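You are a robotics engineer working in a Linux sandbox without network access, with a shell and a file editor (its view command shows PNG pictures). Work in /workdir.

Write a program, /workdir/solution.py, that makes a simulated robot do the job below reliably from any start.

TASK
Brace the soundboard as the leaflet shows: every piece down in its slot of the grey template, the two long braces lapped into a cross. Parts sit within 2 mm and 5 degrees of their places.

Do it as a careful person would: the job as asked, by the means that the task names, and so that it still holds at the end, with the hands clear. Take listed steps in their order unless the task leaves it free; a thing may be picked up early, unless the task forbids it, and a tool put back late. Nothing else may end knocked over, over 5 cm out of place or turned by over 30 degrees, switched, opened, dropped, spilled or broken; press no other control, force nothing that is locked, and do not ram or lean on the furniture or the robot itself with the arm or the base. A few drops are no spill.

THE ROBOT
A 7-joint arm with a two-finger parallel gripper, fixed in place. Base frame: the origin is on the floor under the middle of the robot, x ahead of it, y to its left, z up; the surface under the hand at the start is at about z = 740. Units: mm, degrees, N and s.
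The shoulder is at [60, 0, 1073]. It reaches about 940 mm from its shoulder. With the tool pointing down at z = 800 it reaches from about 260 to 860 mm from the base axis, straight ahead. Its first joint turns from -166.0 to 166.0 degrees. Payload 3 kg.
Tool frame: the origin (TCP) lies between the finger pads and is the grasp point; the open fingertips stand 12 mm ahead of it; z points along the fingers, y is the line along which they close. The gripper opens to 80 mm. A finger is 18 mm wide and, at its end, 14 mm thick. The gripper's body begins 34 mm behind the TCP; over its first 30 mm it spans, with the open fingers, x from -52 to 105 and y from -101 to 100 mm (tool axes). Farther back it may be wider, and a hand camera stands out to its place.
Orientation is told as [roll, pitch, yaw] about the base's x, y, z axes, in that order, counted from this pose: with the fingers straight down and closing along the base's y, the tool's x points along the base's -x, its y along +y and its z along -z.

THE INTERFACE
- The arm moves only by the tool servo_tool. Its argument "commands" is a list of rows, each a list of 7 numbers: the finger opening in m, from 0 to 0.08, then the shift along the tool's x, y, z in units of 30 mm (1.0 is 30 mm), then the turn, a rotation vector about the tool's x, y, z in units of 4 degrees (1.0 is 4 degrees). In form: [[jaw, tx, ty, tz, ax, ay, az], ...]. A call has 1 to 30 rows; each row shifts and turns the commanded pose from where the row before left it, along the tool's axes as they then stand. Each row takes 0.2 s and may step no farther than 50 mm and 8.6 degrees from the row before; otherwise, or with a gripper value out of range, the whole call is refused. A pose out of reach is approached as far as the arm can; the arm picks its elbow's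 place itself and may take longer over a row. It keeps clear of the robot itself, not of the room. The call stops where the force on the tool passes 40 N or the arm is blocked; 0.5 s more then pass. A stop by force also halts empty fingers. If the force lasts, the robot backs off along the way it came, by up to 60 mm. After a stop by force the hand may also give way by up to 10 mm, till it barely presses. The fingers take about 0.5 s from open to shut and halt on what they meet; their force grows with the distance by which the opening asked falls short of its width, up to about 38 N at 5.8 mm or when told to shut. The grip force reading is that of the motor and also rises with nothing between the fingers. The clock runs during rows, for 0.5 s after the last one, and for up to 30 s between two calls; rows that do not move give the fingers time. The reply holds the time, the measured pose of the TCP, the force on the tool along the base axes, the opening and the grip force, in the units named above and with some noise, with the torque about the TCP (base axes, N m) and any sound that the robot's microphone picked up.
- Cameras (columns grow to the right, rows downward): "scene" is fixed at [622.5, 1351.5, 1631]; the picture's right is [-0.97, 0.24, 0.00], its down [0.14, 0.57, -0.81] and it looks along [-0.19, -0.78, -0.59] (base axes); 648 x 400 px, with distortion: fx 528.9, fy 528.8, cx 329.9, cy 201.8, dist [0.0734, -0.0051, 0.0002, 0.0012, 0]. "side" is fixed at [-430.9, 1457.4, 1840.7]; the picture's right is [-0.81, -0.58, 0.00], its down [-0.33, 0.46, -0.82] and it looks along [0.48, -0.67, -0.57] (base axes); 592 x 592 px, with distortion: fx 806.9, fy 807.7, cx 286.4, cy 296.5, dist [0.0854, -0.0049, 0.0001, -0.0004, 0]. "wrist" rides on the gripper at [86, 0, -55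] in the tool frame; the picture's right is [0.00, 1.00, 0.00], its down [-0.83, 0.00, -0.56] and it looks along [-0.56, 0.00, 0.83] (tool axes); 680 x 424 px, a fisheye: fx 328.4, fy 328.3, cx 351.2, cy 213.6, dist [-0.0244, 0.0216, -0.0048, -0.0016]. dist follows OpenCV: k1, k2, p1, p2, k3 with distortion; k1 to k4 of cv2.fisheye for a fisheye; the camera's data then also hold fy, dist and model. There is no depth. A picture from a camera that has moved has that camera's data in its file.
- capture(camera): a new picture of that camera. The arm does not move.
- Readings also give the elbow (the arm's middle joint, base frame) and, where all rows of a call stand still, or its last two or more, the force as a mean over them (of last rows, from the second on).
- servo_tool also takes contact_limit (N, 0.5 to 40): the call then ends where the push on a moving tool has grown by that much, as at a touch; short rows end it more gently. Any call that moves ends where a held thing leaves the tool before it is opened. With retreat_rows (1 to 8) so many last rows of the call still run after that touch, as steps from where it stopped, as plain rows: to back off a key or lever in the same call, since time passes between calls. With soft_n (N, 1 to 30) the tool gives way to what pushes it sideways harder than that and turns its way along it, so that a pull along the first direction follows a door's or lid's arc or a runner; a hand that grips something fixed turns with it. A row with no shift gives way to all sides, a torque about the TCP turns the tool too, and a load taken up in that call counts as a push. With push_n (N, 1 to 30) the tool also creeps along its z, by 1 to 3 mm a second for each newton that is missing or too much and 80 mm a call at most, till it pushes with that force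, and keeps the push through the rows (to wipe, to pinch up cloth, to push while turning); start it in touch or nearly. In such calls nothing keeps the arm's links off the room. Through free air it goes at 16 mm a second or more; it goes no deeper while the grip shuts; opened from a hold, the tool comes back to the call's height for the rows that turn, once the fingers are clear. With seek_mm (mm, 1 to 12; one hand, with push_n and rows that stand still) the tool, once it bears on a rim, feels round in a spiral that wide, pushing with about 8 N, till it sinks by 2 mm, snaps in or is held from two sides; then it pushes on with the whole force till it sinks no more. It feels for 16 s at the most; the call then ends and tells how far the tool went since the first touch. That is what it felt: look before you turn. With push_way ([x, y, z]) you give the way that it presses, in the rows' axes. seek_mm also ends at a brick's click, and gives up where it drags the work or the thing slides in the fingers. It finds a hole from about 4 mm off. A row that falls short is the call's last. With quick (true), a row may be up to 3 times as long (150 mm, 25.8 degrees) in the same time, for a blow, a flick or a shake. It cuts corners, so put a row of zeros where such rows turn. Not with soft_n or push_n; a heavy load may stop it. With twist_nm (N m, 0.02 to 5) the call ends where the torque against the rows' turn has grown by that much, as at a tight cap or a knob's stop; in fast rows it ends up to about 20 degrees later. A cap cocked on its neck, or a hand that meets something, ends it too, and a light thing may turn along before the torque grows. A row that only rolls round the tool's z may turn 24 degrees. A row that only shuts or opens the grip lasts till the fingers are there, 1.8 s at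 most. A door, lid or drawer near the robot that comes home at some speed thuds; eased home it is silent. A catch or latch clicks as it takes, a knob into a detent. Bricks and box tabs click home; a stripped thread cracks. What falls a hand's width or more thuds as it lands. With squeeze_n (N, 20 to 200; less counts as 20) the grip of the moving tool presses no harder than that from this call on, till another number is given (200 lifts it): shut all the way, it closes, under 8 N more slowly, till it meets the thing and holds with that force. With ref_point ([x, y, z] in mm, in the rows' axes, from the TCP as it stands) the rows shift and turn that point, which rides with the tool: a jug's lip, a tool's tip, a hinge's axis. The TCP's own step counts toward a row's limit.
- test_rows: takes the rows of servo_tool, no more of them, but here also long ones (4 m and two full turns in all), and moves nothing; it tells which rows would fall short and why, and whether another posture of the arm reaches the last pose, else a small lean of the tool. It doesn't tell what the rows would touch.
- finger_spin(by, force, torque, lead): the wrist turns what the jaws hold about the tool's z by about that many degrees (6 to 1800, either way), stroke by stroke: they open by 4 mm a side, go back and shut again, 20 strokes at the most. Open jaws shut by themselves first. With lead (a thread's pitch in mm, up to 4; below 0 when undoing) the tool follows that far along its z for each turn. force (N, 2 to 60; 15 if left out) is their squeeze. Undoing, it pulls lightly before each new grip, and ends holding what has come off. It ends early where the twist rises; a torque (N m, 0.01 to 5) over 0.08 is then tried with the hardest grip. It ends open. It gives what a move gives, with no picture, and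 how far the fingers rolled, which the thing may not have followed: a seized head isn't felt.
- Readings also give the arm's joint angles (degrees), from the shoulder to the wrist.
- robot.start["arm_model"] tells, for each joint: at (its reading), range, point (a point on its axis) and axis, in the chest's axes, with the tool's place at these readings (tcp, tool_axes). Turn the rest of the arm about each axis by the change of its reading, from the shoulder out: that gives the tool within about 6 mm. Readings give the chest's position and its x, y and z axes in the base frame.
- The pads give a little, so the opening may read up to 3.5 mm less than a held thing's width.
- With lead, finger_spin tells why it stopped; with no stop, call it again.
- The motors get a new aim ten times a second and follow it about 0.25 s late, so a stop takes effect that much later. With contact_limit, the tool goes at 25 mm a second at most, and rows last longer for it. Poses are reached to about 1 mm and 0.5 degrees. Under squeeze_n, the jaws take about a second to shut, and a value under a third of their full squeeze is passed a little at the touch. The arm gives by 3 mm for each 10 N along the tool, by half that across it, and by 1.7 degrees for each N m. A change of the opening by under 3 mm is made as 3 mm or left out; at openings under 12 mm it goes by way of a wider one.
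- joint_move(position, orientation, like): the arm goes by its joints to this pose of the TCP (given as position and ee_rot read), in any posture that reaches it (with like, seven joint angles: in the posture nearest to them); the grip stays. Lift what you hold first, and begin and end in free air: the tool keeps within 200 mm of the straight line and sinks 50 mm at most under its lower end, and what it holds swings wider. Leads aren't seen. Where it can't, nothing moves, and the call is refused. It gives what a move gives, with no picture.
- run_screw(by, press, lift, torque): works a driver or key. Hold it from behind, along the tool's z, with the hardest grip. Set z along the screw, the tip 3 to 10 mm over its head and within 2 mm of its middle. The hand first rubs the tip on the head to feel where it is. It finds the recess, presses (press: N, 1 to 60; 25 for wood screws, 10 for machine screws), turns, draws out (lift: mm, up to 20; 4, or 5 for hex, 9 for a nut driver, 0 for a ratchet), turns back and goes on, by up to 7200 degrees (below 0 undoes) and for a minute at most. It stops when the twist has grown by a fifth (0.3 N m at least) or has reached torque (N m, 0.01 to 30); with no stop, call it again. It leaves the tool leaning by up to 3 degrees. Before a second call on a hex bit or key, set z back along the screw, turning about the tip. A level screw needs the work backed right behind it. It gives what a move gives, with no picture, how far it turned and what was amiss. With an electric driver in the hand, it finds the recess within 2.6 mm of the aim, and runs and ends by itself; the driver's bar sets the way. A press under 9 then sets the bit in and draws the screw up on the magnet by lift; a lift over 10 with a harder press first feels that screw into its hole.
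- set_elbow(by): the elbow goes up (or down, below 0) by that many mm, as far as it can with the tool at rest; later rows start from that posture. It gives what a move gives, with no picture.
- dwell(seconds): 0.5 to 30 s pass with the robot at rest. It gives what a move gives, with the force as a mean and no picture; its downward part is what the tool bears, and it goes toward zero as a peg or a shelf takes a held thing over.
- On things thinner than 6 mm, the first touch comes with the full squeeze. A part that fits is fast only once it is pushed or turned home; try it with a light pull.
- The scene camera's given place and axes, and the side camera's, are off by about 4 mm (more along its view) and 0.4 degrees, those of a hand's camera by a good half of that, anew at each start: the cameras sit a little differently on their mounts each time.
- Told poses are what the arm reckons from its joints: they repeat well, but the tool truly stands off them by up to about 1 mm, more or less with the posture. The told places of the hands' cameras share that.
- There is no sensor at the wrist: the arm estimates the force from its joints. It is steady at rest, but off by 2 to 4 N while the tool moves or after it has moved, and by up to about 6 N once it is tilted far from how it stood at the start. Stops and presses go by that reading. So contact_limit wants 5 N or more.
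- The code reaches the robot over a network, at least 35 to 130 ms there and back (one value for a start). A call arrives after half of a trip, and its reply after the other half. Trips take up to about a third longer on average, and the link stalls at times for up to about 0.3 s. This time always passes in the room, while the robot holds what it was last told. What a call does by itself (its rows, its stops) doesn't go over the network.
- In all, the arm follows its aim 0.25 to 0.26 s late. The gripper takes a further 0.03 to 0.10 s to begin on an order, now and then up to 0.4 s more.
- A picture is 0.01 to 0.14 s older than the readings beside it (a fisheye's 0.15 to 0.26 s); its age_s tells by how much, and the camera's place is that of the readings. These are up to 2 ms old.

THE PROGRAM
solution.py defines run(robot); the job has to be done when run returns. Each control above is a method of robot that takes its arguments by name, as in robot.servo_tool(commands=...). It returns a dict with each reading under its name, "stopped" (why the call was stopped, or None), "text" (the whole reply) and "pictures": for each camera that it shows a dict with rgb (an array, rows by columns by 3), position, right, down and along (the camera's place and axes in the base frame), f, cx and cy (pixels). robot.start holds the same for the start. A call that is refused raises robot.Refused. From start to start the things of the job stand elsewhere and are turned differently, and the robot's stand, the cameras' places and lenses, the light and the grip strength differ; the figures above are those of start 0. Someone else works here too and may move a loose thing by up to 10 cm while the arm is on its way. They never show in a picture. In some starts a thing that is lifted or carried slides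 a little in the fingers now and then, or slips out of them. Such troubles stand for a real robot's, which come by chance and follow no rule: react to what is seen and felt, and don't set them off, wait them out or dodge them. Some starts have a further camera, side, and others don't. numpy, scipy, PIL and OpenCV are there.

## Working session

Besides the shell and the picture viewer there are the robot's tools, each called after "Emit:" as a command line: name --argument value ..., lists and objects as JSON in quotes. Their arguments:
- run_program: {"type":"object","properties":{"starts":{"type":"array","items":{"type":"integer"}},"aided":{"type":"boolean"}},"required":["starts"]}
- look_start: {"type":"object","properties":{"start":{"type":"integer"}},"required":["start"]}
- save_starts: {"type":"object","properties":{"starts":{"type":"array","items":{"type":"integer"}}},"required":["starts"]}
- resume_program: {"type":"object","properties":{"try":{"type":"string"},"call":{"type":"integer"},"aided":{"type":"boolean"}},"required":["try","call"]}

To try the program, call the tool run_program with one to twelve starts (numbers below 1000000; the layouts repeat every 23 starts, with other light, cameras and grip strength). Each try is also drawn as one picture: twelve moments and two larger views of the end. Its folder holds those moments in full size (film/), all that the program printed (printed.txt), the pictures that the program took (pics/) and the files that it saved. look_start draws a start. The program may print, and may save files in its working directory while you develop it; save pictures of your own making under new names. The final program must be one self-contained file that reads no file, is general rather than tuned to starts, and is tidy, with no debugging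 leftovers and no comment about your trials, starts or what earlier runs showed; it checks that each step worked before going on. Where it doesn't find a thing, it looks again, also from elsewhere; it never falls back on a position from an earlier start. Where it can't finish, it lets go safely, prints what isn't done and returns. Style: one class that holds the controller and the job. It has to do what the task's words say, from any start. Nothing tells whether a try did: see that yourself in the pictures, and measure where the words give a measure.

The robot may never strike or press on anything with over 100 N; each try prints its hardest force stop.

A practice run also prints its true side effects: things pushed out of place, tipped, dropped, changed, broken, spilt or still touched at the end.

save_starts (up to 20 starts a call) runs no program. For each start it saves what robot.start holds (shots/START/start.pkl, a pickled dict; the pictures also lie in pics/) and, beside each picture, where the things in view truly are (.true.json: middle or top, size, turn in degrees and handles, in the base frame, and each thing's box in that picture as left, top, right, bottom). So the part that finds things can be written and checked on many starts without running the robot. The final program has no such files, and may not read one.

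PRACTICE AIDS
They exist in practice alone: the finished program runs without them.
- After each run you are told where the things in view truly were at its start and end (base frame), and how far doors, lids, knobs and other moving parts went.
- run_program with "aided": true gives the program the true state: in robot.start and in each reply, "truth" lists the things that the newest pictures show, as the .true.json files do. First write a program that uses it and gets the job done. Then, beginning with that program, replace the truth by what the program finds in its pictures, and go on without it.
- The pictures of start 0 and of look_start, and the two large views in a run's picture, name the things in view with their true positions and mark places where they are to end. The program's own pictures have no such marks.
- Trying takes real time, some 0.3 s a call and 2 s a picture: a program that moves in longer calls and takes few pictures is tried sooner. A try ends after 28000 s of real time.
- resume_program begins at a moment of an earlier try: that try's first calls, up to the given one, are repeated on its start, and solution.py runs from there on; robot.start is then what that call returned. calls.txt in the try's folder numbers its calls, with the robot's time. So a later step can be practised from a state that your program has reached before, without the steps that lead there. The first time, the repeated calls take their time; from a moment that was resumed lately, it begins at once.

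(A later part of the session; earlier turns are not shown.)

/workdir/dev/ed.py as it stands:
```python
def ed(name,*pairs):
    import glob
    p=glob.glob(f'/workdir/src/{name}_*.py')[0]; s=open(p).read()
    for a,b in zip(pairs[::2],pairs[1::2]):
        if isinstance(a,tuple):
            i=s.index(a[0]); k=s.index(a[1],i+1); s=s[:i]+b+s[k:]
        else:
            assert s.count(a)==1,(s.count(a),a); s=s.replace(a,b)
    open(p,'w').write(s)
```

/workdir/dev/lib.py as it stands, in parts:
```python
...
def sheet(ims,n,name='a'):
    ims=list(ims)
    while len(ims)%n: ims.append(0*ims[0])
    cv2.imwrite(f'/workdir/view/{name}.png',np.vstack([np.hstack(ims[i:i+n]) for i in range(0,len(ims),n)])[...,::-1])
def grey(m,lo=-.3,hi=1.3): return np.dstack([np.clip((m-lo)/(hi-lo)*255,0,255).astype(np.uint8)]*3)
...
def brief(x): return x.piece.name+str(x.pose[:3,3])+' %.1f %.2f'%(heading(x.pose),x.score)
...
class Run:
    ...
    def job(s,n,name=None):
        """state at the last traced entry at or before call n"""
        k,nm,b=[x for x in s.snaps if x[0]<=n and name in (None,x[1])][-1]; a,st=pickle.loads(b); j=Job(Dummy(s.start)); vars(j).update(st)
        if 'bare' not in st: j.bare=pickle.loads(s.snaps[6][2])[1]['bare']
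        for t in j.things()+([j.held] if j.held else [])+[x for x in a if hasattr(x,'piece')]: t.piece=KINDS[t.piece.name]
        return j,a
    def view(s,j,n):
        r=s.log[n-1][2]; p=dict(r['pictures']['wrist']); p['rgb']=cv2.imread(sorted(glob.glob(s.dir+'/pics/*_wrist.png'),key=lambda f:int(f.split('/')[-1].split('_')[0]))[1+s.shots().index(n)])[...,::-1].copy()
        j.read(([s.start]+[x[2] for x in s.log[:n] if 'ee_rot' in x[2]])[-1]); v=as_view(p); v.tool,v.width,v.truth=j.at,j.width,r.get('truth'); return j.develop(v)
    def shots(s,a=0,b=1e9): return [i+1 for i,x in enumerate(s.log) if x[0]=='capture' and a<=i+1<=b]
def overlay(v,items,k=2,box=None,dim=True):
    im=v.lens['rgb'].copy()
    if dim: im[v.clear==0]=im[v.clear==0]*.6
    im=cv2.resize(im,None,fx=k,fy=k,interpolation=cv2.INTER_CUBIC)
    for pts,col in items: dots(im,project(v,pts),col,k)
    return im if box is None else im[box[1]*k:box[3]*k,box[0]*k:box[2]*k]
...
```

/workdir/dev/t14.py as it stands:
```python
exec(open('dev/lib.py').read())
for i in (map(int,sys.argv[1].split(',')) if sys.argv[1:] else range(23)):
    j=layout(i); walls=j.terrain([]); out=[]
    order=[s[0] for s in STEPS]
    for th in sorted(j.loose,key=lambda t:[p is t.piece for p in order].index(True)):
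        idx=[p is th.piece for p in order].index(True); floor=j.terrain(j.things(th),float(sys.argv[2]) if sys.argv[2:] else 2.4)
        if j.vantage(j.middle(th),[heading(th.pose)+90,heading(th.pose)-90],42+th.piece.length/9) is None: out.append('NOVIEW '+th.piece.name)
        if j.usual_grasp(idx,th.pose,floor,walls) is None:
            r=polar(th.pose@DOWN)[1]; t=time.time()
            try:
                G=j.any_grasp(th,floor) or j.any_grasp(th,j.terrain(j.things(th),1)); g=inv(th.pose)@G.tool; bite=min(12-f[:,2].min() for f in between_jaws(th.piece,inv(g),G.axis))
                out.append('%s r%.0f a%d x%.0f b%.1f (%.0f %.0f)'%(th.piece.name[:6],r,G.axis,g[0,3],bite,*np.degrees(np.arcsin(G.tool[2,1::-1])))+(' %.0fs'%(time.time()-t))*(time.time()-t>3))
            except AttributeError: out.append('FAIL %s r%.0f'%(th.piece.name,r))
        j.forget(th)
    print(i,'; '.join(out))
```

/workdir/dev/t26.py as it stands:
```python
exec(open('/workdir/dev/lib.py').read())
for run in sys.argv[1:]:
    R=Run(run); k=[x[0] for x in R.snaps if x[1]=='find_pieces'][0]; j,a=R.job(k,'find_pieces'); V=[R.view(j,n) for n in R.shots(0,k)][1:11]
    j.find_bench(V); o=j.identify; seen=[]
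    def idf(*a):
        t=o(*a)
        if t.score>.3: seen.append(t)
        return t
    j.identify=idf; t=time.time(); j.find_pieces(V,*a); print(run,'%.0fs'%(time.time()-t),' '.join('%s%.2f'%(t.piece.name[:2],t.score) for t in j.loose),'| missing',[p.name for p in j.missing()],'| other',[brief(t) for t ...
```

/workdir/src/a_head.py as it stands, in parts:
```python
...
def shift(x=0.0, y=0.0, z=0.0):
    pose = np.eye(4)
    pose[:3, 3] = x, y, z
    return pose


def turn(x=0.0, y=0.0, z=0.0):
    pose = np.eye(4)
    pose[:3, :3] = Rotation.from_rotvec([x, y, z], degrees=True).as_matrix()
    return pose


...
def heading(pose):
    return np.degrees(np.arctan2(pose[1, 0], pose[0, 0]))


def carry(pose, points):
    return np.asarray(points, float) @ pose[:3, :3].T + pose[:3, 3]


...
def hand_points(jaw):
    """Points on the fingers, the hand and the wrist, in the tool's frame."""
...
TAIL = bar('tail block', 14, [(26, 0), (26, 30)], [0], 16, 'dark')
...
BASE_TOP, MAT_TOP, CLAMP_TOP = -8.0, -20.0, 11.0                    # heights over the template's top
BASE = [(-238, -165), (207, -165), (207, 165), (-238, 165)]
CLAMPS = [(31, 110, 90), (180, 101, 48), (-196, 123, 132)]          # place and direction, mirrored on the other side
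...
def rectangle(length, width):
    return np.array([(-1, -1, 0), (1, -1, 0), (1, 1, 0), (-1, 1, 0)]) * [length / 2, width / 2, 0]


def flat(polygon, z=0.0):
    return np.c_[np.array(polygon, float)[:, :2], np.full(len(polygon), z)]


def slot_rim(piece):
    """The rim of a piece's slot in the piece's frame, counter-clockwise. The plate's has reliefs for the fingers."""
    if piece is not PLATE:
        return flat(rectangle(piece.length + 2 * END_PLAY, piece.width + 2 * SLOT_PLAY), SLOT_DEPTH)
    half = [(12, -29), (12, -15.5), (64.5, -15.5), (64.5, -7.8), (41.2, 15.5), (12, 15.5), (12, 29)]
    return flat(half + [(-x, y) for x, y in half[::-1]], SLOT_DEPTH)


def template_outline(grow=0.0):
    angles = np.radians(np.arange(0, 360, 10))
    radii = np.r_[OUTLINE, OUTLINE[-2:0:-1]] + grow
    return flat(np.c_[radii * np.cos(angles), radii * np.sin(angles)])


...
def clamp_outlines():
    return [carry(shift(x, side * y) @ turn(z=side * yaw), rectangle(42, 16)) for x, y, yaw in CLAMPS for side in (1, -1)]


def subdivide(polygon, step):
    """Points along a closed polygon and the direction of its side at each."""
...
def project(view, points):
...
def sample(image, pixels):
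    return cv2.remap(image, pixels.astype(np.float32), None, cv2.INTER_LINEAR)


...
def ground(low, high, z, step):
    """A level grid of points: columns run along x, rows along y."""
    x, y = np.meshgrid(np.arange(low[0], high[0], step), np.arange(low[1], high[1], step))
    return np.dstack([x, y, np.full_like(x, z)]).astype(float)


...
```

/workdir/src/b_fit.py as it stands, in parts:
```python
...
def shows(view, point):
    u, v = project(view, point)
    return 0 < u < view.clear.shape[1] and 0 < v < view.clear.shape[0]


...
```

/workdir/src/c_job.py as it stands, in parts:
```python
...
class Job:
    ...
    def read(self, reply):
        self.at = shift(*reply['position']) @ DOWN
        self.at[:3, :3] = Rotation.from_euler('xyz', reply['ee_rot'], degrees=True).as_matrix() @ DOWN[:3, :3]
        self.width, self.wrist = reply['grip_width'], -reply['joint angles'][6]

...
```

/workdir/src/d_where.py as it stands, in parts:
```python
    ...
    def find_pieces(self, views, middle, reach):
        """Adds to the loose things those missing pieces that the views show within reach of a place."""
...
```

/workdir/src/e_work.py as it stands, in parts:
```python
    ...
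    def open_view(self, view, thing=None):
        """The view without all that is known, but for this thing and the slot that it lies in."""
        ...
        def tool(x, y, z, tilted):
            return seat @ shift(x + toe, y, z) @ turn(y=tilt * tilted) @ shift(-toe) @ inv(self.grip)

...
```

View /workdir/runs/025_start84/film.png

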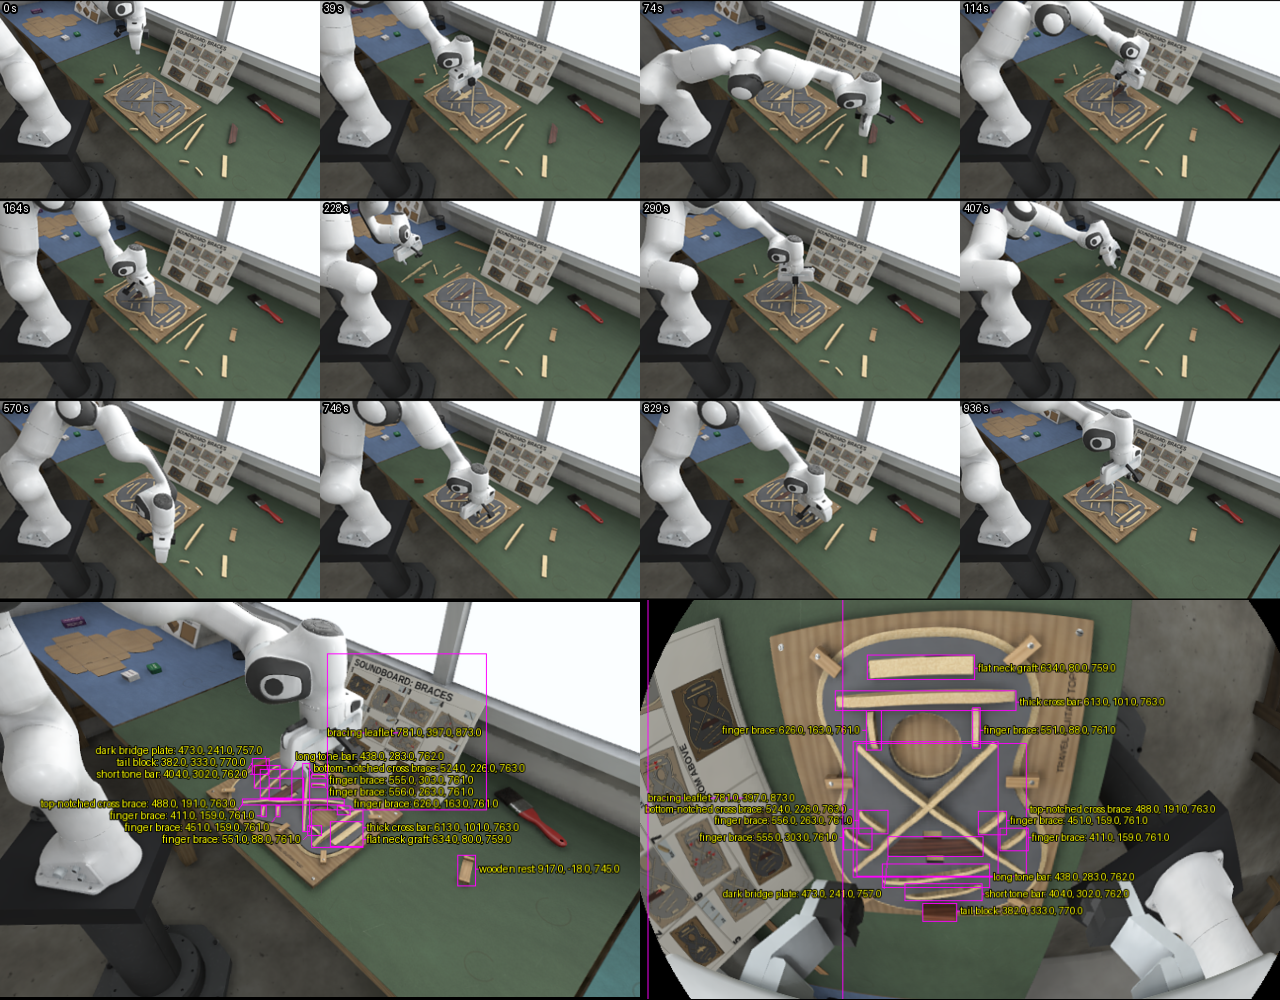

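```bash
cd /workdir; show(){ awk -v a=$2 -v b=$3 '$1>=a && $1<=b' runs/$1/trace.txt | grep -v ' trim ' | cut -c1-190; echo; }; show 025_start72 328 385; show 025_start77 325 470 | awk 'NR<24 || NR>34' | head -60; show 025_start84 186 205
```

```text
330    side finger brace(444.5 265.3 754.8 -44.9)0.93
330 inspect finger brace(444.5 265.3 754.8 -44.9)0.93 -> .
330    ends [-0.32 -0.22] [ 0.25 -0.1 ]
330 check 10 -> True
330    side 0
330 inspect neck graft(460.7 923.2 740.1 147.3)0.65 -> None
343 find_pieces . . 240 -> None
343    missing ['neck graft']
362 find_pieces . . 720 -> None
362    missing ['neck graft']
380 find_pieces . . 720 -> None
380    missing []
382    side neck graft(638.1 -41.5 739.8 119.3)0.92
382 inspect neck graft(638.1 -41.5 739.8 119.3)0.92 -> .
384    along [0.66 0.16 0.22] -0.15 0.71 dz -0.13

333    width 17.0 18.0 axis 1 [-21.2  640.54 755.6    6.5    0.2    0.  ]
334 pick neck graft(658.0 -232.3 739.9 165.3)0.92 . . . -> None
336    in hand [-1.04  0.   -0.38] [0.03 0.03 0.13] 0.92
336    grip [-1.82  0.12 15.69] slot [-0.25 -0.08  0.25] -0.2 0.94
336 aim_at_slot 11 (505.0 -142.0 754.9 180.0) -> (505.2 -141.9 755.1 179.8)
340    tap 0 0 -0.15 [-0.57  0.24] [ 0.   -0.1   0.14] [1.1, 0.8, 4.4]
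340 insert 11 (505.2 -141.9 755.1 179.8) -> True
345    side neck graft(504.5 -141.8 754.5 -0.0)0.94
345 inspect neck graft(504.5 -141.8 754.5 -0.0)0.94 -> .
345    ends [-0.39 -0.35] [-0.45  0.2 ]
345 check 11 -> True
347    side thick cross bar(514.5 -306.6 739.8 163.7)0.87
347 inspect thick cross bar(514.5 -306.6 739.8 163.7)0.87 -> .
349    along [ 0.2  -0.25  0.36] -0.01 0.92 dz 0.29
353    width 10.3 11.0 axis 1 [-34.43 533.67 762.    18.13   0.1    0.1 ]
354 pick thick cross bar(514.3 -306.3 740.0 163.7)0.87 . . . -> None
356    in hand [-0.47 -0.43  0.44] [ 0.01 -0.65 -0.2 ] 0.98
356    grip [-15.42   0.12  21.99] slot [ 0.05 -0.42 -0.03] -0.06 0.95
356 aim_at_slot 12 (505.0 -112.2 754.9 180.0) -> (504.9 -111.8 754.9 179.9)
363    tap 0 0 -0.56 [ 0.12 -0.18] [0.   0.1  0.08] [0.8, 0.6, 6.3]
363 insert 12 (504.9 -111.8 754.9 179.9) -> True
368    side thick cross bar(504.6 -111.7 755.5 0.0)0.93
368 inspect thick cross bar(504.6 -111.7 755.5 0.0)0.93 -> .
382    tap 0 0 5.38 [ 1.59 -0.27] [0.2  0.5  0.25] [0.3, -1.2, 4.7]
385    stop: stopped in row 17: the force on the tool changed by as much as was asked; the commanded po z=788.1 w=13.3 [1.5, -0.5, 4.8]
385    tap 0 0.5 5.18 [0.69 0.17] [-0.1   0.7  -0.14] [1.5, -0.5, 4.8]
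389    stop: stopped in row 18: the force on the tool changed by as much as was asked; the commanded po z=788.3 w=13.3 [1.2, -0.9, 0.8]
389    tap 0 -0.5 5.38 [-1.21 -0.38] [-0.    0.5   0.05] [1.2, -0.9, 0.8]
394    stop: stopped in row 15: the force on the tool changed by as much as was asked; the commanded po z=788.1 w=13.3 [-0.9, 0.1, 3.7]
394    tap 0.7 0 5.18 [ 0.9  -0.23] [-0.1   1.5  -0.24] [-0.9, 0.1, 3.7]
399    stop: stopped in row 20: the force on the tool changed by as much as was asked; the commanded po z=788.2 w=13.3 [2.0, 0.4, 0.7]
399    tap -0.7 0 5.28 [-0.76 -0.18] [-0.    0.8   0.15] [2.0, 0.4, 0.7]
405    stop: stopped in row 18: the force on the tool changed by as much as was asked; the commanded po z=788.4 w=13.3 [1.8, 1.1, 0.4]
405    tap 0 0 5.48 [-1.26 -0.53] [-0.1   0.6   0.05] [1.8, 1.1, 0.4]
409    stop: stopped in row 18: the force on the tool changed by as much as was asked; the commanded po z=788.3 w=13.3 [2.4, 1.2, -0.2]
409    tap 0.7 0.5 5.38 [0.24 0.16] [ 0.1   0.8  -0.25] [2.4, 1.2, -0.2]
414    stop: stopped in row 19: the force on the tool changed by as much as was asked; the commanded po z=788.2 w=13.3 [1.0, -0.4, 2.0]
414    tap -0.7 -0.5 5.28 [-0.81 -0.38] [-0.2   0.7  -0.04] [1.0, -0.4, 2.0]
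419    stop: stopped in row 18: the force on the tool changed by as much as was asked; the commanded po z=788.0 w=13.3 [1.2, 0.3, 3.0]
419    tap 0.7 -0.5 5.08 [ 1.59 -0.28] [ 0.2   0.7  -0.05] [1.2, 0.3, 3.0]
424    stop: stopped in row 18: the force on the tool changed by as much as was asked; the commanded po z=788.2 w=13.3 [1.3, 2.2, 1.4]
424    tap -0.7 0.5 5.28 [-0.66  0.27] [-0.1   0.8   0.06] [1.3, 2.2, 1.4]
433    stop: stopped in row 19: the force on the tool changed by as much as was asked; the commanded po z=788.0 w=13.4 [2.0, 0.7, 2.5]
433    tap 0 1.0 5.08 [-0.76  0.83] [-0.    0.8   0.25] [2.0, 0.7, 2.5]
439    stop: stopped in row 17: the force on the tool changed by as much as was asked; the commanded po z=788.4 w=13.4 [-0.8, 0.2, 4.2]
439    tap 0 -1.0 5.48 [-0.31 -0.84] [ 0.1   0.3  -0.25] [-0.8, 0.2, 4.2]
442    stop: stopped in row 18: the force on the tool changed by as much as was asked; the commanded po z=788.0 w=13.4 [0.7, 1.0, 4.6]
442    tap 1.4 0 5.08 [ 0.74 -0.63] [-0.1   0.6  -0.25] [0.7, 1.0, 4.6]
446    stop: stopped in row 19: the force on the tool changed by as much as was asked; the commanded po z=788.0 w=13.4 [-2.4, -1.1, 5.9]
446    tap -1.4 0 5.08 [-1.41 -0.58] [-0.2   0.9   0.06] [-2.4, -1.1, 5.9]
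447 insert 13 (505.3 215.0 754.9 180.0) -> False
452 lay_down (507.0 311.7 739.9 -180.0) -> None
454    side tail block(507.9 311.9 739.2 -179.8)0.88
454 inspect tail block(507.9 311.9 739.2 -179.8)0.88 -> .
456    along [-1.05  0.36  0.07] -0.0 0.82 dz -0.65
461    width 13.5 14.0 axis 1 [ 34.78 547.01 767.9  -34.58   0.    -0.1 ]
462 pick tail block(508.9 311.6 739.7 -179.8)0.88 . . . -> None
464    in hand [ 0.66 -0.2   1.34] [ 0.05 -1.32 -0.16] 0.91
464    grip [ 0.24  0.16 28.19] slot [-0.28 -0.06 -0.03] -0.03 0.77
464 aim_at_slot 13 (505.1 214.9 754.9 180.0) -> (505.4 214.9 754.9 180.0)
186 lay_down (480.4 571.8 740.5 75.9) -> None
189    side finger brace(440.0 7.0 740.2 -2.9)0.96
189 inspect finger brace(440.0 7.0 740.2 -2.9)0.96 -> .
191    along [0.63 0.31 0.32] 0.36 0.72 dz 0.03
194    stop: stopped in row 7: the force on the tool changed by as much as was asked; the commanded pos z=764.4 w=13.9 [-0.8, 0.6, 1.7]
194 attempt TROUBLE the fingers met something on the way to the finger brace
196 recover -> None
198    side finger brace(401.7 555.2 740.2 56.2)0.94
198 inspect finger brace(401.7 555.2 740.2 56.2)0.94 -> .
200    along [-0.56 -0.6   0.68] 0.09 0.96 dz 0.35
204    width 5.9 7.0 axis 1 [ 58.25 651.7  759.3  178.15   0.1    0.1 ]
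205 pick finger brace(401.9 554.4 740.6 56.3)0.94 . . . -> None
```

```bash
cd /workdir; show(){ awk -v a=$2 -v b=$3 '$1>=a && $1<=b' runs/$1/trace.txt | cut -c1-190; echo; }; show 025_start77 369 382; head -12 runs/025_start72/trace.txt | cut -c1-200; python3 dev/t26.py 025_start72; cat > dev/t32.py <<'E'
exec(open('dev/lib.py').read())
R=Run('025_start77'); j,a=R.job(376,'aim_at_slot'); n=R.shots(374,380)[-1]; v=R.view(j,n); print(n,[t for t in v.truth if 'tail' in t['name']])
j2,a2=R.job(380,'insert'); held=v.tool@j2.grip; seat=a2[1]
print('grip',j2.grip[:3,3],'held',held[:3,3],heading(held))
ims=[overlay(v,[(carry(held,TAIL.points),(0,255,0)),(carry(seat,subdivide(slot_rim(TAIL),1.5)[0]),(255,0,0))],3,(250,120,460,380),False)]
j,a=R.job(462,'aim_at_slot'); n=R.shots(462,466)[-1]; v=R.view(j,n); print(n,[t for t in v.truth if 'tail' in t['name']])
j2,a2=R.job(466,'insert'); held=v.tool@j2.grip; seat=a2[1]
print('grip',j2.grip[:3,3],'held',held[:3,3],heading(held))
ims+=[overlay(v,[(carry(held,TAIL.points),(0,255,0)),(carry(seat,subdivide(slot_rim(TAIL),1.5)[0]),(255,0,0))],3,(250,120,460,380),False)]
sheet(ims,2)
E
python3 dev/t32.py
```

```text
370    side tail block(427.9 318.9 739.2 117.1)0.87
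370 inspect tail block(427.9 318.9 739.2 117.1)0.87 -> .
372    along [-0.35  0.65  0.23] 0.02 0.82 dz -0.43
374    trim 0 [0.12 0.06 0.37] [-0.09  0.2  -0.02]
375    trim 0 [-0.05 -0.04 -0.13] [-0.09  0.2  -0.02]
376    width 13.5 14.0 axis 1 [  40.89  486.11  767.8  -103.79    0.1     0.2 ]
377 pick tail block(427.5 318.3 739.8 117.1)0.87 . . . -> None
379    in hand [ 0.31 -0.07 -2.15] [ 0.09 -1.86 -0.04] 0.89
379    grip [ 1.68 -0.   28.04] slot [-0.27 -0.14 -0.02] -0.01 0.87
379 aim_at_slot 13 (505.1 214.9 754.9 180.0) -> (505.3 215.0 754.9 180.0)
381    trim 0 [-0.43  0.1   0.08] [0.   0.16 0.05]
382    stop: stopped in row 18: the force on the tool changed by as much as was asked; the commanded po z=788.3 w=13.3 [0.3, -1.2, 4.7]
382    tap 0 0 5.38 [ 1.59 -0.27] [0.2  0.5  0.25] [0.3, -1.2, 4.7]

21    leaflet 0.47 [580.   558.44] -44.0
32    stop: stopped in row 18: the force on the tool changed by as much as was asked; the commanded po z=772.1 w=0.0 [-0.9, -2.0, 2.9]
33    probe 760.1 [-1.3, -2.2, 4.9]
34 feel_template -> 760.1
34    leaflet 0.46 [581.64 557.99] -44.0
34 find_pieces . . 720 -> None
34    missing []
34 get_bearings -> None
36    side bridge plate(728.3 116.5 751.2 -130.3)0.93
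36 inspect bridge plate(728.3 116.5 751.2 -130.3)0.93 -> .
38    along [-0.42 -0.04 -0.1 ] 0.21 0.8 dz 0.0
40    trim 0 [-0.03  0.27  0.51] [ 0.   -0.22 -0.06]
025_start72 5s ta0.77 br0.66 fi0.86 fi0.86 th0.83 fi0.82 to0.78 lo0.78 fi0.78 fi0.75 fi0.74 sh0.74 bo0.73 ne0.65 | missing [] | other ['short tone bar[988.71 380.92 743.71] 118.1 0.54']
379 [{'name': 'tail block', 'centre': [485.0, 194.0, 788.0], 'size': [52.0, 14.0, 30.0], 'yaw': 0.0, 'tilt': 0, 'foot_top_z': [773.0, 803.0]}]
grip [ 1.68 -0.   28.04] held [483.87 193.85 776.37] 179.8300054007809
464 [{'name': 'tail block', 'centre': [484.0, 194.0, 791.0], 'size': [52.0, 14.0, 30.0], 'yaw': 0.0, 'tilt': 0, 'foot_top_z': [776.0, 806.0]}]
grip [ 0.24  0.16 28.19] held [485.61 193.76 775.41] -179.97047443674253
```

View /workdir/view/a.png

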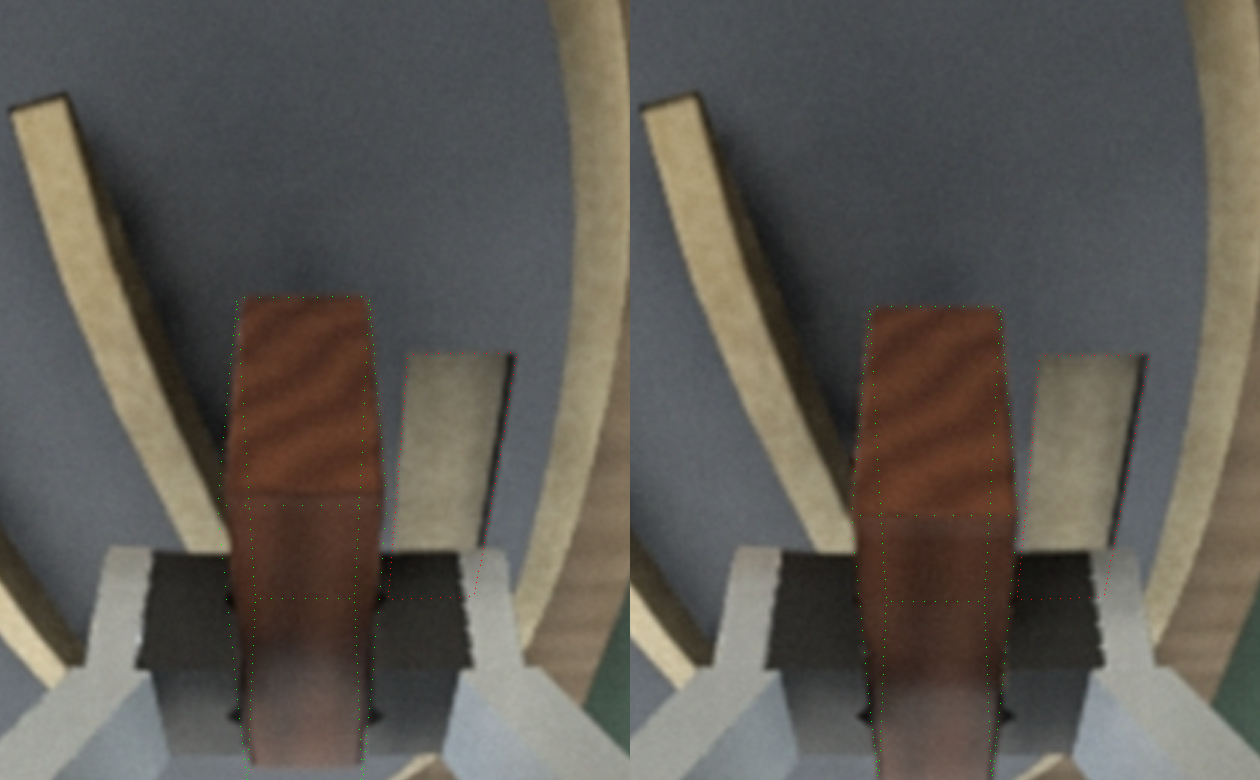

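```bash
cd /workdir; cat > dev/t33.py <<'E'
exec(open('dev/lib.py').read())
R=Run(sys.argv[1]); P=np.array([float(x) for x in sys.argv[2].split(',')]); k=int(sys.argv[3]); tone=sys.argv[4] if sys.argv[4:] else 'pale'
j,a=R.job(k,'find_pieces'); S=R.shots(0,k); V=[R.view(j,n) for n in (S[1:11] if k<50 else S[-9:])]
ims=[];ims2=[]
for v in sorted(V,key=lambda v:norm(v.pose[:3,3]-P))[:5]:
    if not shows(v,P): continue
    o=j.open_view(v); u,w=project(v,P).astype(int); u=np.clip(u,60,620); w=np.clip(w,60,364)
    ims.append(overlay(o,[(P[None],(255,0,0))],2,(u-60,w-60,u+60,w+60))); ims2.append(cv2.resize(grey(getattr(v,tone))[w-60:w+60,u-60:u+60],None,fx=2,fy=2))
sheet(ims+ims2,len(ims))
o=j.identify
def idf(s,*a):
    t=o(s,*a)
    if norm(s[0]-P[:2])<60: print(s,t.score and brief(t))
    return t
j.identify=idf; j.find_pieces(V,*a)
print(cv2.pointPolygonTest(j.bench,tuple(P[:2]),True))
E
python3 dev/t33.py 025_start72 638,-42,746 34
```

```text
76.62825209868595
```

View /workdir/view/a.png

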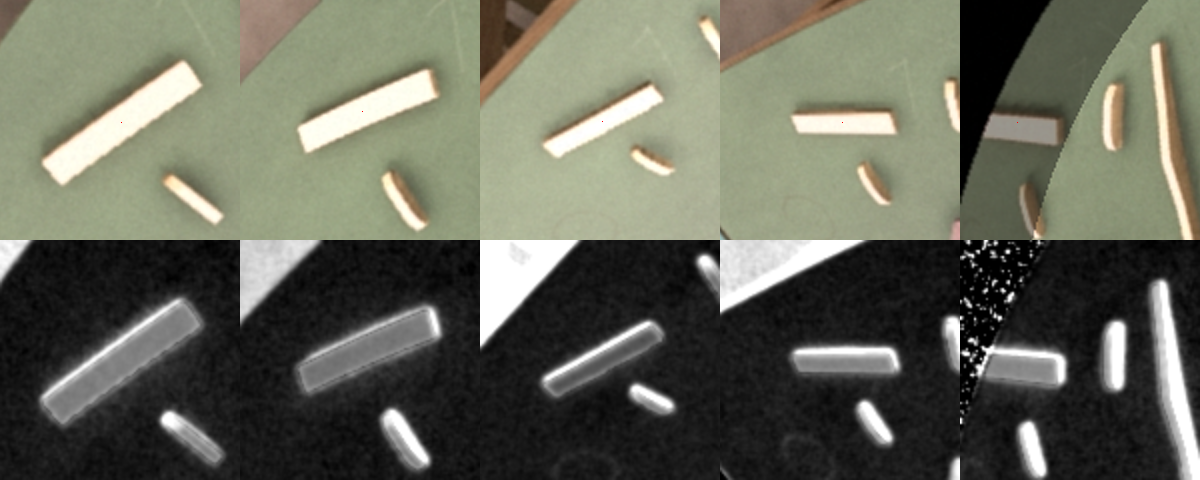

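```bash
cd /workdir/dev; python3 - <<'E'
from ed import ed
ed('c', "glare = np.clip((np.exp(view.light) - 200) / 70, 0, 1)", "glare = np.clip((view.rgb[..., :2].max(2) - 205) / 55, 0, 1)")
E
cd ..; sed -i "s/,'| other',.*$/)/" dev/t26.py; python3 dev/t26.py 024_start49 024_start51 024_start53 024_start61 024_start65 023_start0 023_start14 025_start72 025_start76 025_start77 025_start82 025_start84;  awk '$1>=286 && $1<=345' runs/025_start82/trace.txt | grep -v -E 'trim|inspect'| cut -c1-170
```

```text
024_start49 5s ta0.86 br0.74 fi0.91 fi0.90 th0.89 sh0.88 fi0.88 lo0.87 fi0.87 bo0.85 to0.83 fi0.83 fi0.82 ne0.81 | missing []
024_start51 3s ta0.87 br0.68 fi0.96 th0.94 sh0.94 fi0.93 ne0.93 fi0.92 fi0.92 lo0.90 bo0.88 to0.88 fi0.88 fi0.83 | missing []
024_start53 3s ta0.88 br0.70 fi0.97 th0.93 fi0.91 fi0.90 sh0.90 fi0.90 lo0.88 to0.88 fi0.87 bo0.85 ne0.84 fi0.83 | missing []
024_start61 4s ta0.82 br0.69 ne0.90 th0.90 fi0.88 lo0.88 sh0.87 bo0.87 fi0.87 fi0.86 fi0.84 fi0.83 to0.80 fi0.79 | missing []
024_start65 4s ta0.85 br0.68 ne0.92 th0.92 fi0.92 to0.91 sh0.91 fi0.90 fi0.89 fi0.89 lo0.86 fi0.85 bo0.84 fi0.83 | missing []
023_start0 5s ta0.81 br0.72 sh0.93 lo0.93 fi0.91 to0.90 fi0.88 fi0.86 th0.85 ne0.85 fi0.84 fi0.83 bo0.83 fi0.83 | missing []
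023_start14 3s ta0.86 br0.67 fi0.94 fi0.93 fi0.93 th0.92 lo0.92 ne0.92 sh0.91 fi0.88 fi0.88 to0.87 bo0.87 fi0.84 | missing []
025_start72 5s ta0.77 br0.66 fi0.90 fi0.85 th0.85 fi0.82 lo0.82 ne0.80 fi0.79 fi0.78 to0.77 fi0.77 bo0.76 sh0.67 | missing []
025_start76 4s ta0.83 br0.70 th0.93 fi0.90 fi0.89 fi0.87 lo0.87 fi0.86 fi0.86 ne0.85 to0.85 bo0.83 sh0.81 fi0.79 | missing []
025_start77 6s ta0.89 br0.71 lo0.95 th0.94 fi0.93 fi0.92 fi0.92 fi0.90 fi0.89 sh0.88 ne0.88 fi0.88 bo0.85 to0.82 | missing []
025_start82 7s ta0.72 br0.69 fi0.90 to0.90 th0.88 fi0.87 fi0.86 lo0.86 fi0.86 sh0.84 ne0.83 fi0.82 bo0.80 fi0.76 | missing []
025_start84 3s ta0.82 br0.69 sh0.92 fi0.90 ne0.90 th0.89 lo0.89 fi0.88 bo0.88 fi0.87 fi0.87 fi0.87 fi0.86 to0.83 | missing []
286    width 6.1 7.0 axis 1 [ 85.08 711.73 758.8   53.92   0.2    0.1 ]
287 pick finger brace(121.0 709.0 740.2 138.8)0.97 . . . -> None
288    stop: stopped in row 15: the held thing left the tool; the commanded pose is now the measured on z=801.4 w=0.0 [-0.1, -0.4, 0.8]
288 attempt TROUBLE the finger brace slipped out of the fingers
298 find_pieces . . 240 -> None
298    missing []
298 recover -> None
300    side finger brace(151.8 603.0 743.3 151.6)0.87
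302    along [ 0.88 -0.11 -0.08] -0.0 0.92 dz -0.11
306    rolled [ 0.02 -2.63  2.33] [-1.8, -0.9, 0.1]
307 stand_up finger brace(150.7 602.9 740.0 151.5)0.87 . . -> True
309    side finger brace(151.8 603.2 743.4 151.6)0.87
311    along [ 0.41 -0.11 -0.03] 0.0 0.91 dz 0.0
314    rolled [-0.22 -3.48  1.6 ] [0.1, -0.7, 0.2]
315 stand_up finger brace(151.1 602.8 740.0 151.2)0.87 . . -> True
317    side finger brace(151.7 603.0 743.4 149.2)0.85
319    along [-0.12 -0.22  0.26] -0.0 0.84 dz 0.08
324    rolled [ 1.58 -3.12  1.68] [-0.6, -0.6, -0.1]
325 stand_up finger brace(151.4 602.1 740.0 149.4)0.85 . . -> True
327    side finger brace(151.3 603.1 743.4 149.6)0.86
329    along [ 0.32 -0.11  0.02] 0.0 0.93 dz 0.03
333    rolled [ 0.01 -3.36  1.29] [-0.6, -1.7, -0.6]
334 stand_up finger brace(150.6 602.6 740.0 149.3)0.86 . . -> True
336    side finger brace(150.0 601.3 740.0 149.3)0.90
338    along [-0.39 -0.11 -0.07] 0.04 0.83 dz -0.11
342    width 6.1 7.0 axis 1 [  81.44  608.17  758.2  -112.14    0.1     0.1 ]
343 pick finger brace(150.3 601.2 740.0 149.3)0.90 . . . -> None
```

```bash
cd /workdir; cat > dev/t32.py <<'E'
exec(open('dev/lib.py').read())
R=Run('025_start84'); j,a=R.job(190,'pick'); ims=[]
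tool=R.log[193][2]; j.read(tool); at=j.at.copy(); print((inv(j.board)@at)[:3,3],heading(inv(j.board)@at)); P=carry(inv(j.board)@at,hand_points(13.9)[:70]); print(P[P[:,2]<-5][:,1].max())
for n in (189,191):
    v=R.view(j,n)
    ims.append(overlay(v,[(carry(j.board,subdivide(flat(BASE,BASE_TOP),1.5)[0]),(0,255,0)),(carry(j.board,subdivide(flat(BASE,MAT_TOP),1.5)[0]),(0,0,255)),(carry(at,[p for p in hand_points(13.9)[:70] if p[2]==12]),(255,0,0))],2,(180,60,520,380),False))
sheet(ims,2)
E
python3 dev/t32.py
```

```text
[  70.28 -189.53    3.9 ] -137.5164664122849
-168.0437814634119
```

View /workdir/view/a.png

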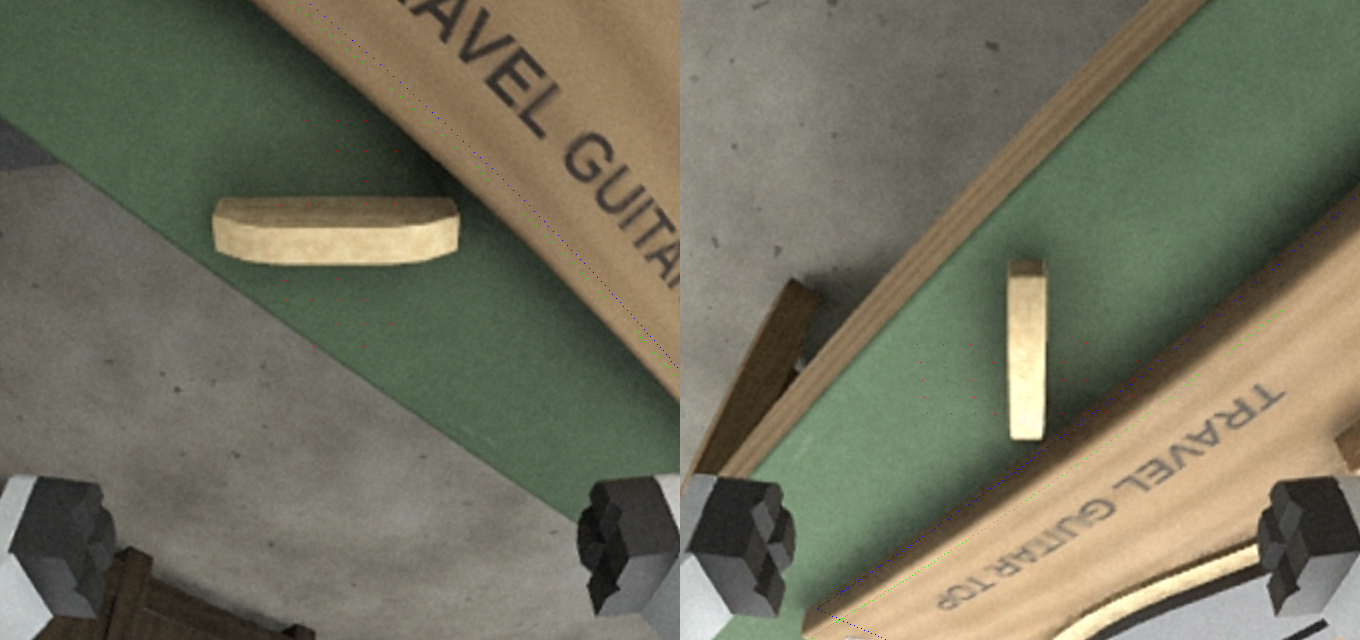

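```bash
cd /workdir; cat > dev/t34.py <<'E'
exec(open('dev/lib.py').read())
for run in ['025_start84','025_start76','025_start77','024_start51']:
    R=Run(run); j,a=R.job(40,'inspect'); V=[R.view(j,n) for n in R.shots(0,34)][1:]
    out=[]
    for nm,n,t,d0 in [('+y',(0,1),(1,0),165),('-y',(0,-1),(1,0),165),('+x',(1,0),(0,1),207),('-x',(-1,0),(0,1),238)]:
        n,t=np.r_[n,0.],np.r_[t,0.]; res=[]
        for v in V:
            eye=carry(inv(j.board),v.pose[:3,3])
            z=BASE_TOP if eye@n<d0 else MAT_TOP
            if eye@n>d0-10: continue
            ds=np.arange(-15,20,.5); G=np.array([[n*(d0+d)+t*s+[0,0,z] for d in ds] for s in np.arange(-130,131,10)]); px=project(v,carry(j.board,G))
            m=sample(v.light,px); c=sample(v.red,px); ok=sample(v.clear,px).all(1)&(norm(G[:,0]-eye,axis=1)<420)
            e=[ds[2:-2][np.argmax(r[:-4]-r[4:])] for r in c[ok]]
            if len(e)>5: res.append(np.median(e))
        out.append('%s %.1f (%d)'%(nm,d0+np.median(res),len(res)))
    print(run,out)
R=Run('025_start76'); j,a=R.job(40,'inspect'); V=[R.view(j,n) for n in R.shots(0,34)][1:]
v=V[0]; G=ground((-260,-190),(230,190),0,.4); im=sample(v.lens['rgb'],project(v,carry(j.board,G)))
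for poly,col in [(template_outline(),(255,0,0)),(template_outline(5),(255,255,0))]+[(c,(0,255,255)) for c in clamp_outlines()]: cv2.polylines(im,[np.round((poly[:,:2]-[-260,-190])/.4).astype(np.int32)],True,col,1)
sheet([im],1)
E
python3 dev/t34.py
```

```text
025_start84 ['+y 168.5 (6)', '-y 168.0 (4)', '+x 211.8 (4)', '-x 241.0 (5)']
025_start76 ['+y 169.0 (5)', '-y 168.5 (3)', '+x 210.5 (4)', '-x 241.0 (4)']
025_start77 ['+y 168.5 (5)', '-y 168.5 (3)', '+x 211.0 (5)', '-x 240.4 (4)']
024_start51 ['+y 168.2 (4)', '-y 168.5 (4)', '+x 211.2 (4)', '-x 240.5 (5)']
```

View /workdir/view/a.png

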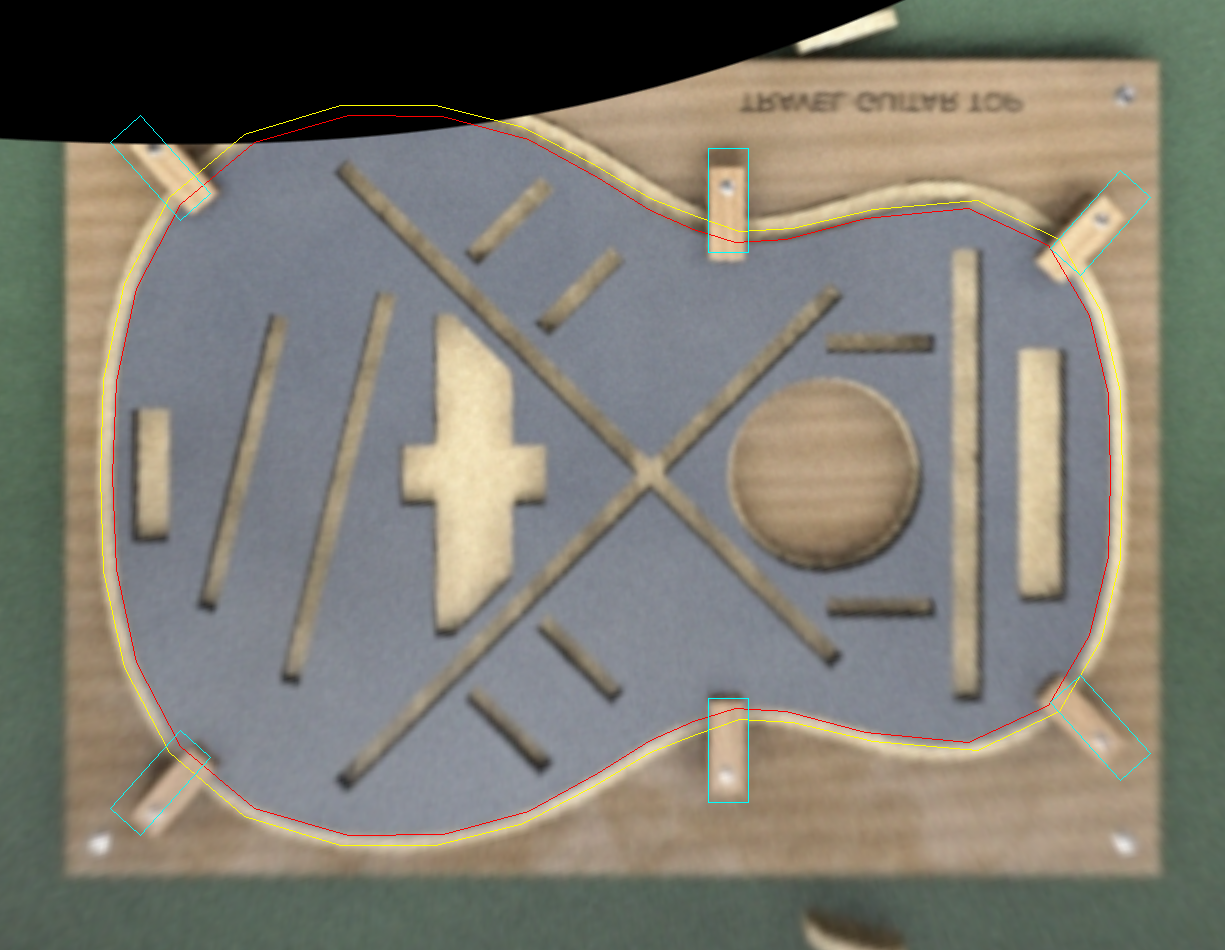

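```bash
cd /workdir; cat > dev/t35.py <<'E'
exec(open('dev/lib.py').read())
R=Run('025_start76'); j,a=R.job(40,'inspect'); V=[R.view(j,n) for n in R.shots(0,399)[1::2]]
z=float(sys.argv[1]); ims=[]
for (x,y,yaw),side in zip(CLAMPS,(1,-1,1)):
    F=shift(x,side*y)@turn(z=side*yaw); P=carry(j.board@F,(0,0,z))
    C=[v for v in V if shows(v,P) and sample(v.clear,project(v,P[None])[None]).all() and (v.pose[2,3]-P[2])>.6*norm(v.pose[:3,3]-P)]
    C=sorted(C,key=lambda v:norm(v.pose[:3,3]-P))[:12]; C=sorted(C,key=lambda v:np.arctan2(*(v.pose[:2,3]-P[:2])))[::3]
    for v in C:
        G=ground((-37.5,-25),(37.5,25),z,.25); im=sample(v.lens['rgb'],project(v,carry(j.board@F,G)))
        cv2.polylines(im,[np.round((rectangle(42,16)[:,:2]+[37.5,25])/.25).astype(np.int32)],True,(0,255,255),1)
        cv2.putText(im,str(np.round(carry(inv(j.board@F),v.pose[:3,3]))),(3,14),0,.5,(255,0,0)); ims.append(im)
sheet(ims,4)
E
python3 dev/t35.py 7
```

```text
(no output)
```

View /workdir/view/a.png

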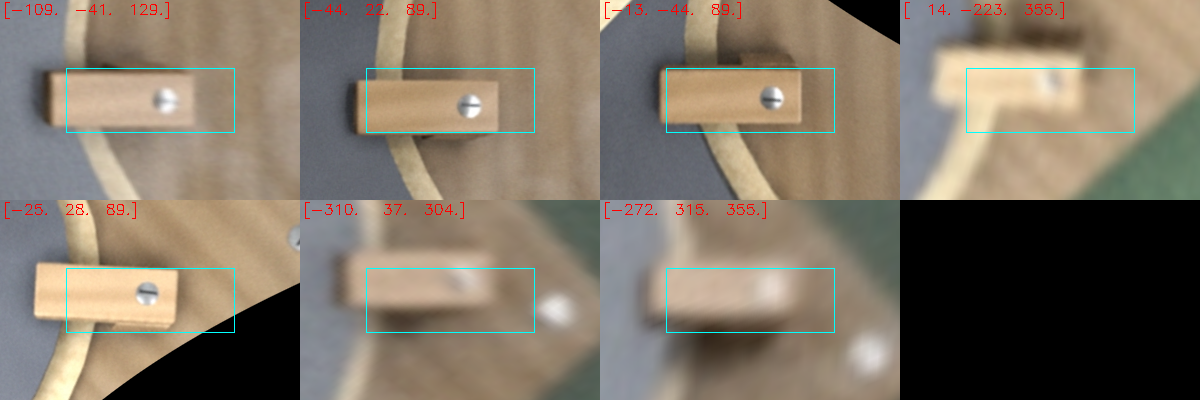

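```bash
cd /workdir/dev; python3 - <<'E'
from ed import ed
ed('a', "BASE_TOP, MAT_TOP, CLAMP_TOP = -8.0, -20.0, 11.0                    #", "BASE_TOP, MAT_TOP, CLAMP_TOP = -8.0, -20.0, 7.0                     #",
"BASE = [(-238, -165), (207, -165), (207, 165), (-238, 165)]", "BASE = [(-241, -168.5), (211, -168.5), (211, 168.5), (-241, 168.5)]",
"CLAMPS = [(31, 110, 90), (180, 101, 48), (-196, 123, 132)]          #", "CLAMPS = [(31, 106, 90), (171, 95, 46), (-189, 124, 132)]           #",
"rectangle(42, 16)", "rectangle(38, 16)")
E
cd ..; python3 dev/t14.py; sed -i 's/rectangle(42,16)/rectangle(38,16)/' dev/t35.py; python3 dev/t35.py 3.5
```

```text
0 
1 finger r800 a1 x0 b9.6 (-3 0); finger r794 a1 x10 b10.8 (0 0)
2 bottom r711 a1 x105 b11.2 (0 0); finger r345 a0 x0 b5.8 (0 0)
3 short  r801 a1 x15 b12.8 (0 0); finger r355 a1 x-15 b2.4 (-18 0)
4 thick  r687 a1 x75 b13.6 (0 0); tail b r726 a1 x10 b21.8 (0 0)
5 bridge r861 a1 x42 b3.3 (0 -30); long t r724 a1 x-25 b12.8 (0 0); short  r815 a1 x-6 b12.7 (0 15); neck g r854 a1 x-45 b4.6 (-3 -25)
6 bridge r833 a1 x43 b3.2 (0 -15); thick  r871 a1 x-60 b13.6 (0 -15)
7 finger r332 a0 x0 b5.8 (0 0); finger r688 a0 x-0 b5.8 (0 0)
8 short  r857 a1 x0 b4.4 (21 0)
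9 finger r553 a1 x-2 b2.9 (-15 -10); tail b r713 a0 x0 b28.8 (0 0)
10 
11 neck g r568 a1 x0 b6.8 (0 0)
12 long t r802 a1 x-20 b12.6 (0 -5); neck g r825 a1 x-36 b6.6 (0 -5)
13 short  r838 a1 x20 b6.8 (15 0); finger r806 a1 x-1 b10.8 (0 -10); finger r814 a1 x1 b10.8 (0 -10)
14 bridge r881 a1 x42 b3.3 (0 -30); long t r633 a1 x-75 b7.0 (0 0)
15 bridge r857 a1 x38 b3.6 (-12 -20); top-no r464 a1 x10 b3.5 (-3 0); finger r379 a1 x-10 b10.8 (0 0); finger r719 a0 x-0 b2.2 (0 -25); neck g r804 a1 x-0 b5.0 (3 0)
16 finger r805 a1 x5 b10.3 (0 5); finger r793 a1 x0 b9.6 (-3 0); neck g r804 a1 x10 b5.0 (-3 0)
17 
18 bottom r553 a1 x10 b3.4 (3 0); finger r575 a0 x0 b5.8 (0 0)
19 bridge r861 a1 x39 b3.5 (-12 -25); thick  r760 a1 x65 b14.7 (0 0); tail b r792 a1 x11 b28.7 (0 -5)
20 long t r672 a1 x15 b12.8 (0 0); short  r833 a1 x-11 b9.0 (-9 -10); finger r440 a1 x-10 b10.8 (0 0); finger r797 a1 x0 b9.6 (-3 0)
21 
22 finger r334 a1 x-18 b4.0 (0 40); finger r347 a1 x-5 b10.8 (0 0)
```

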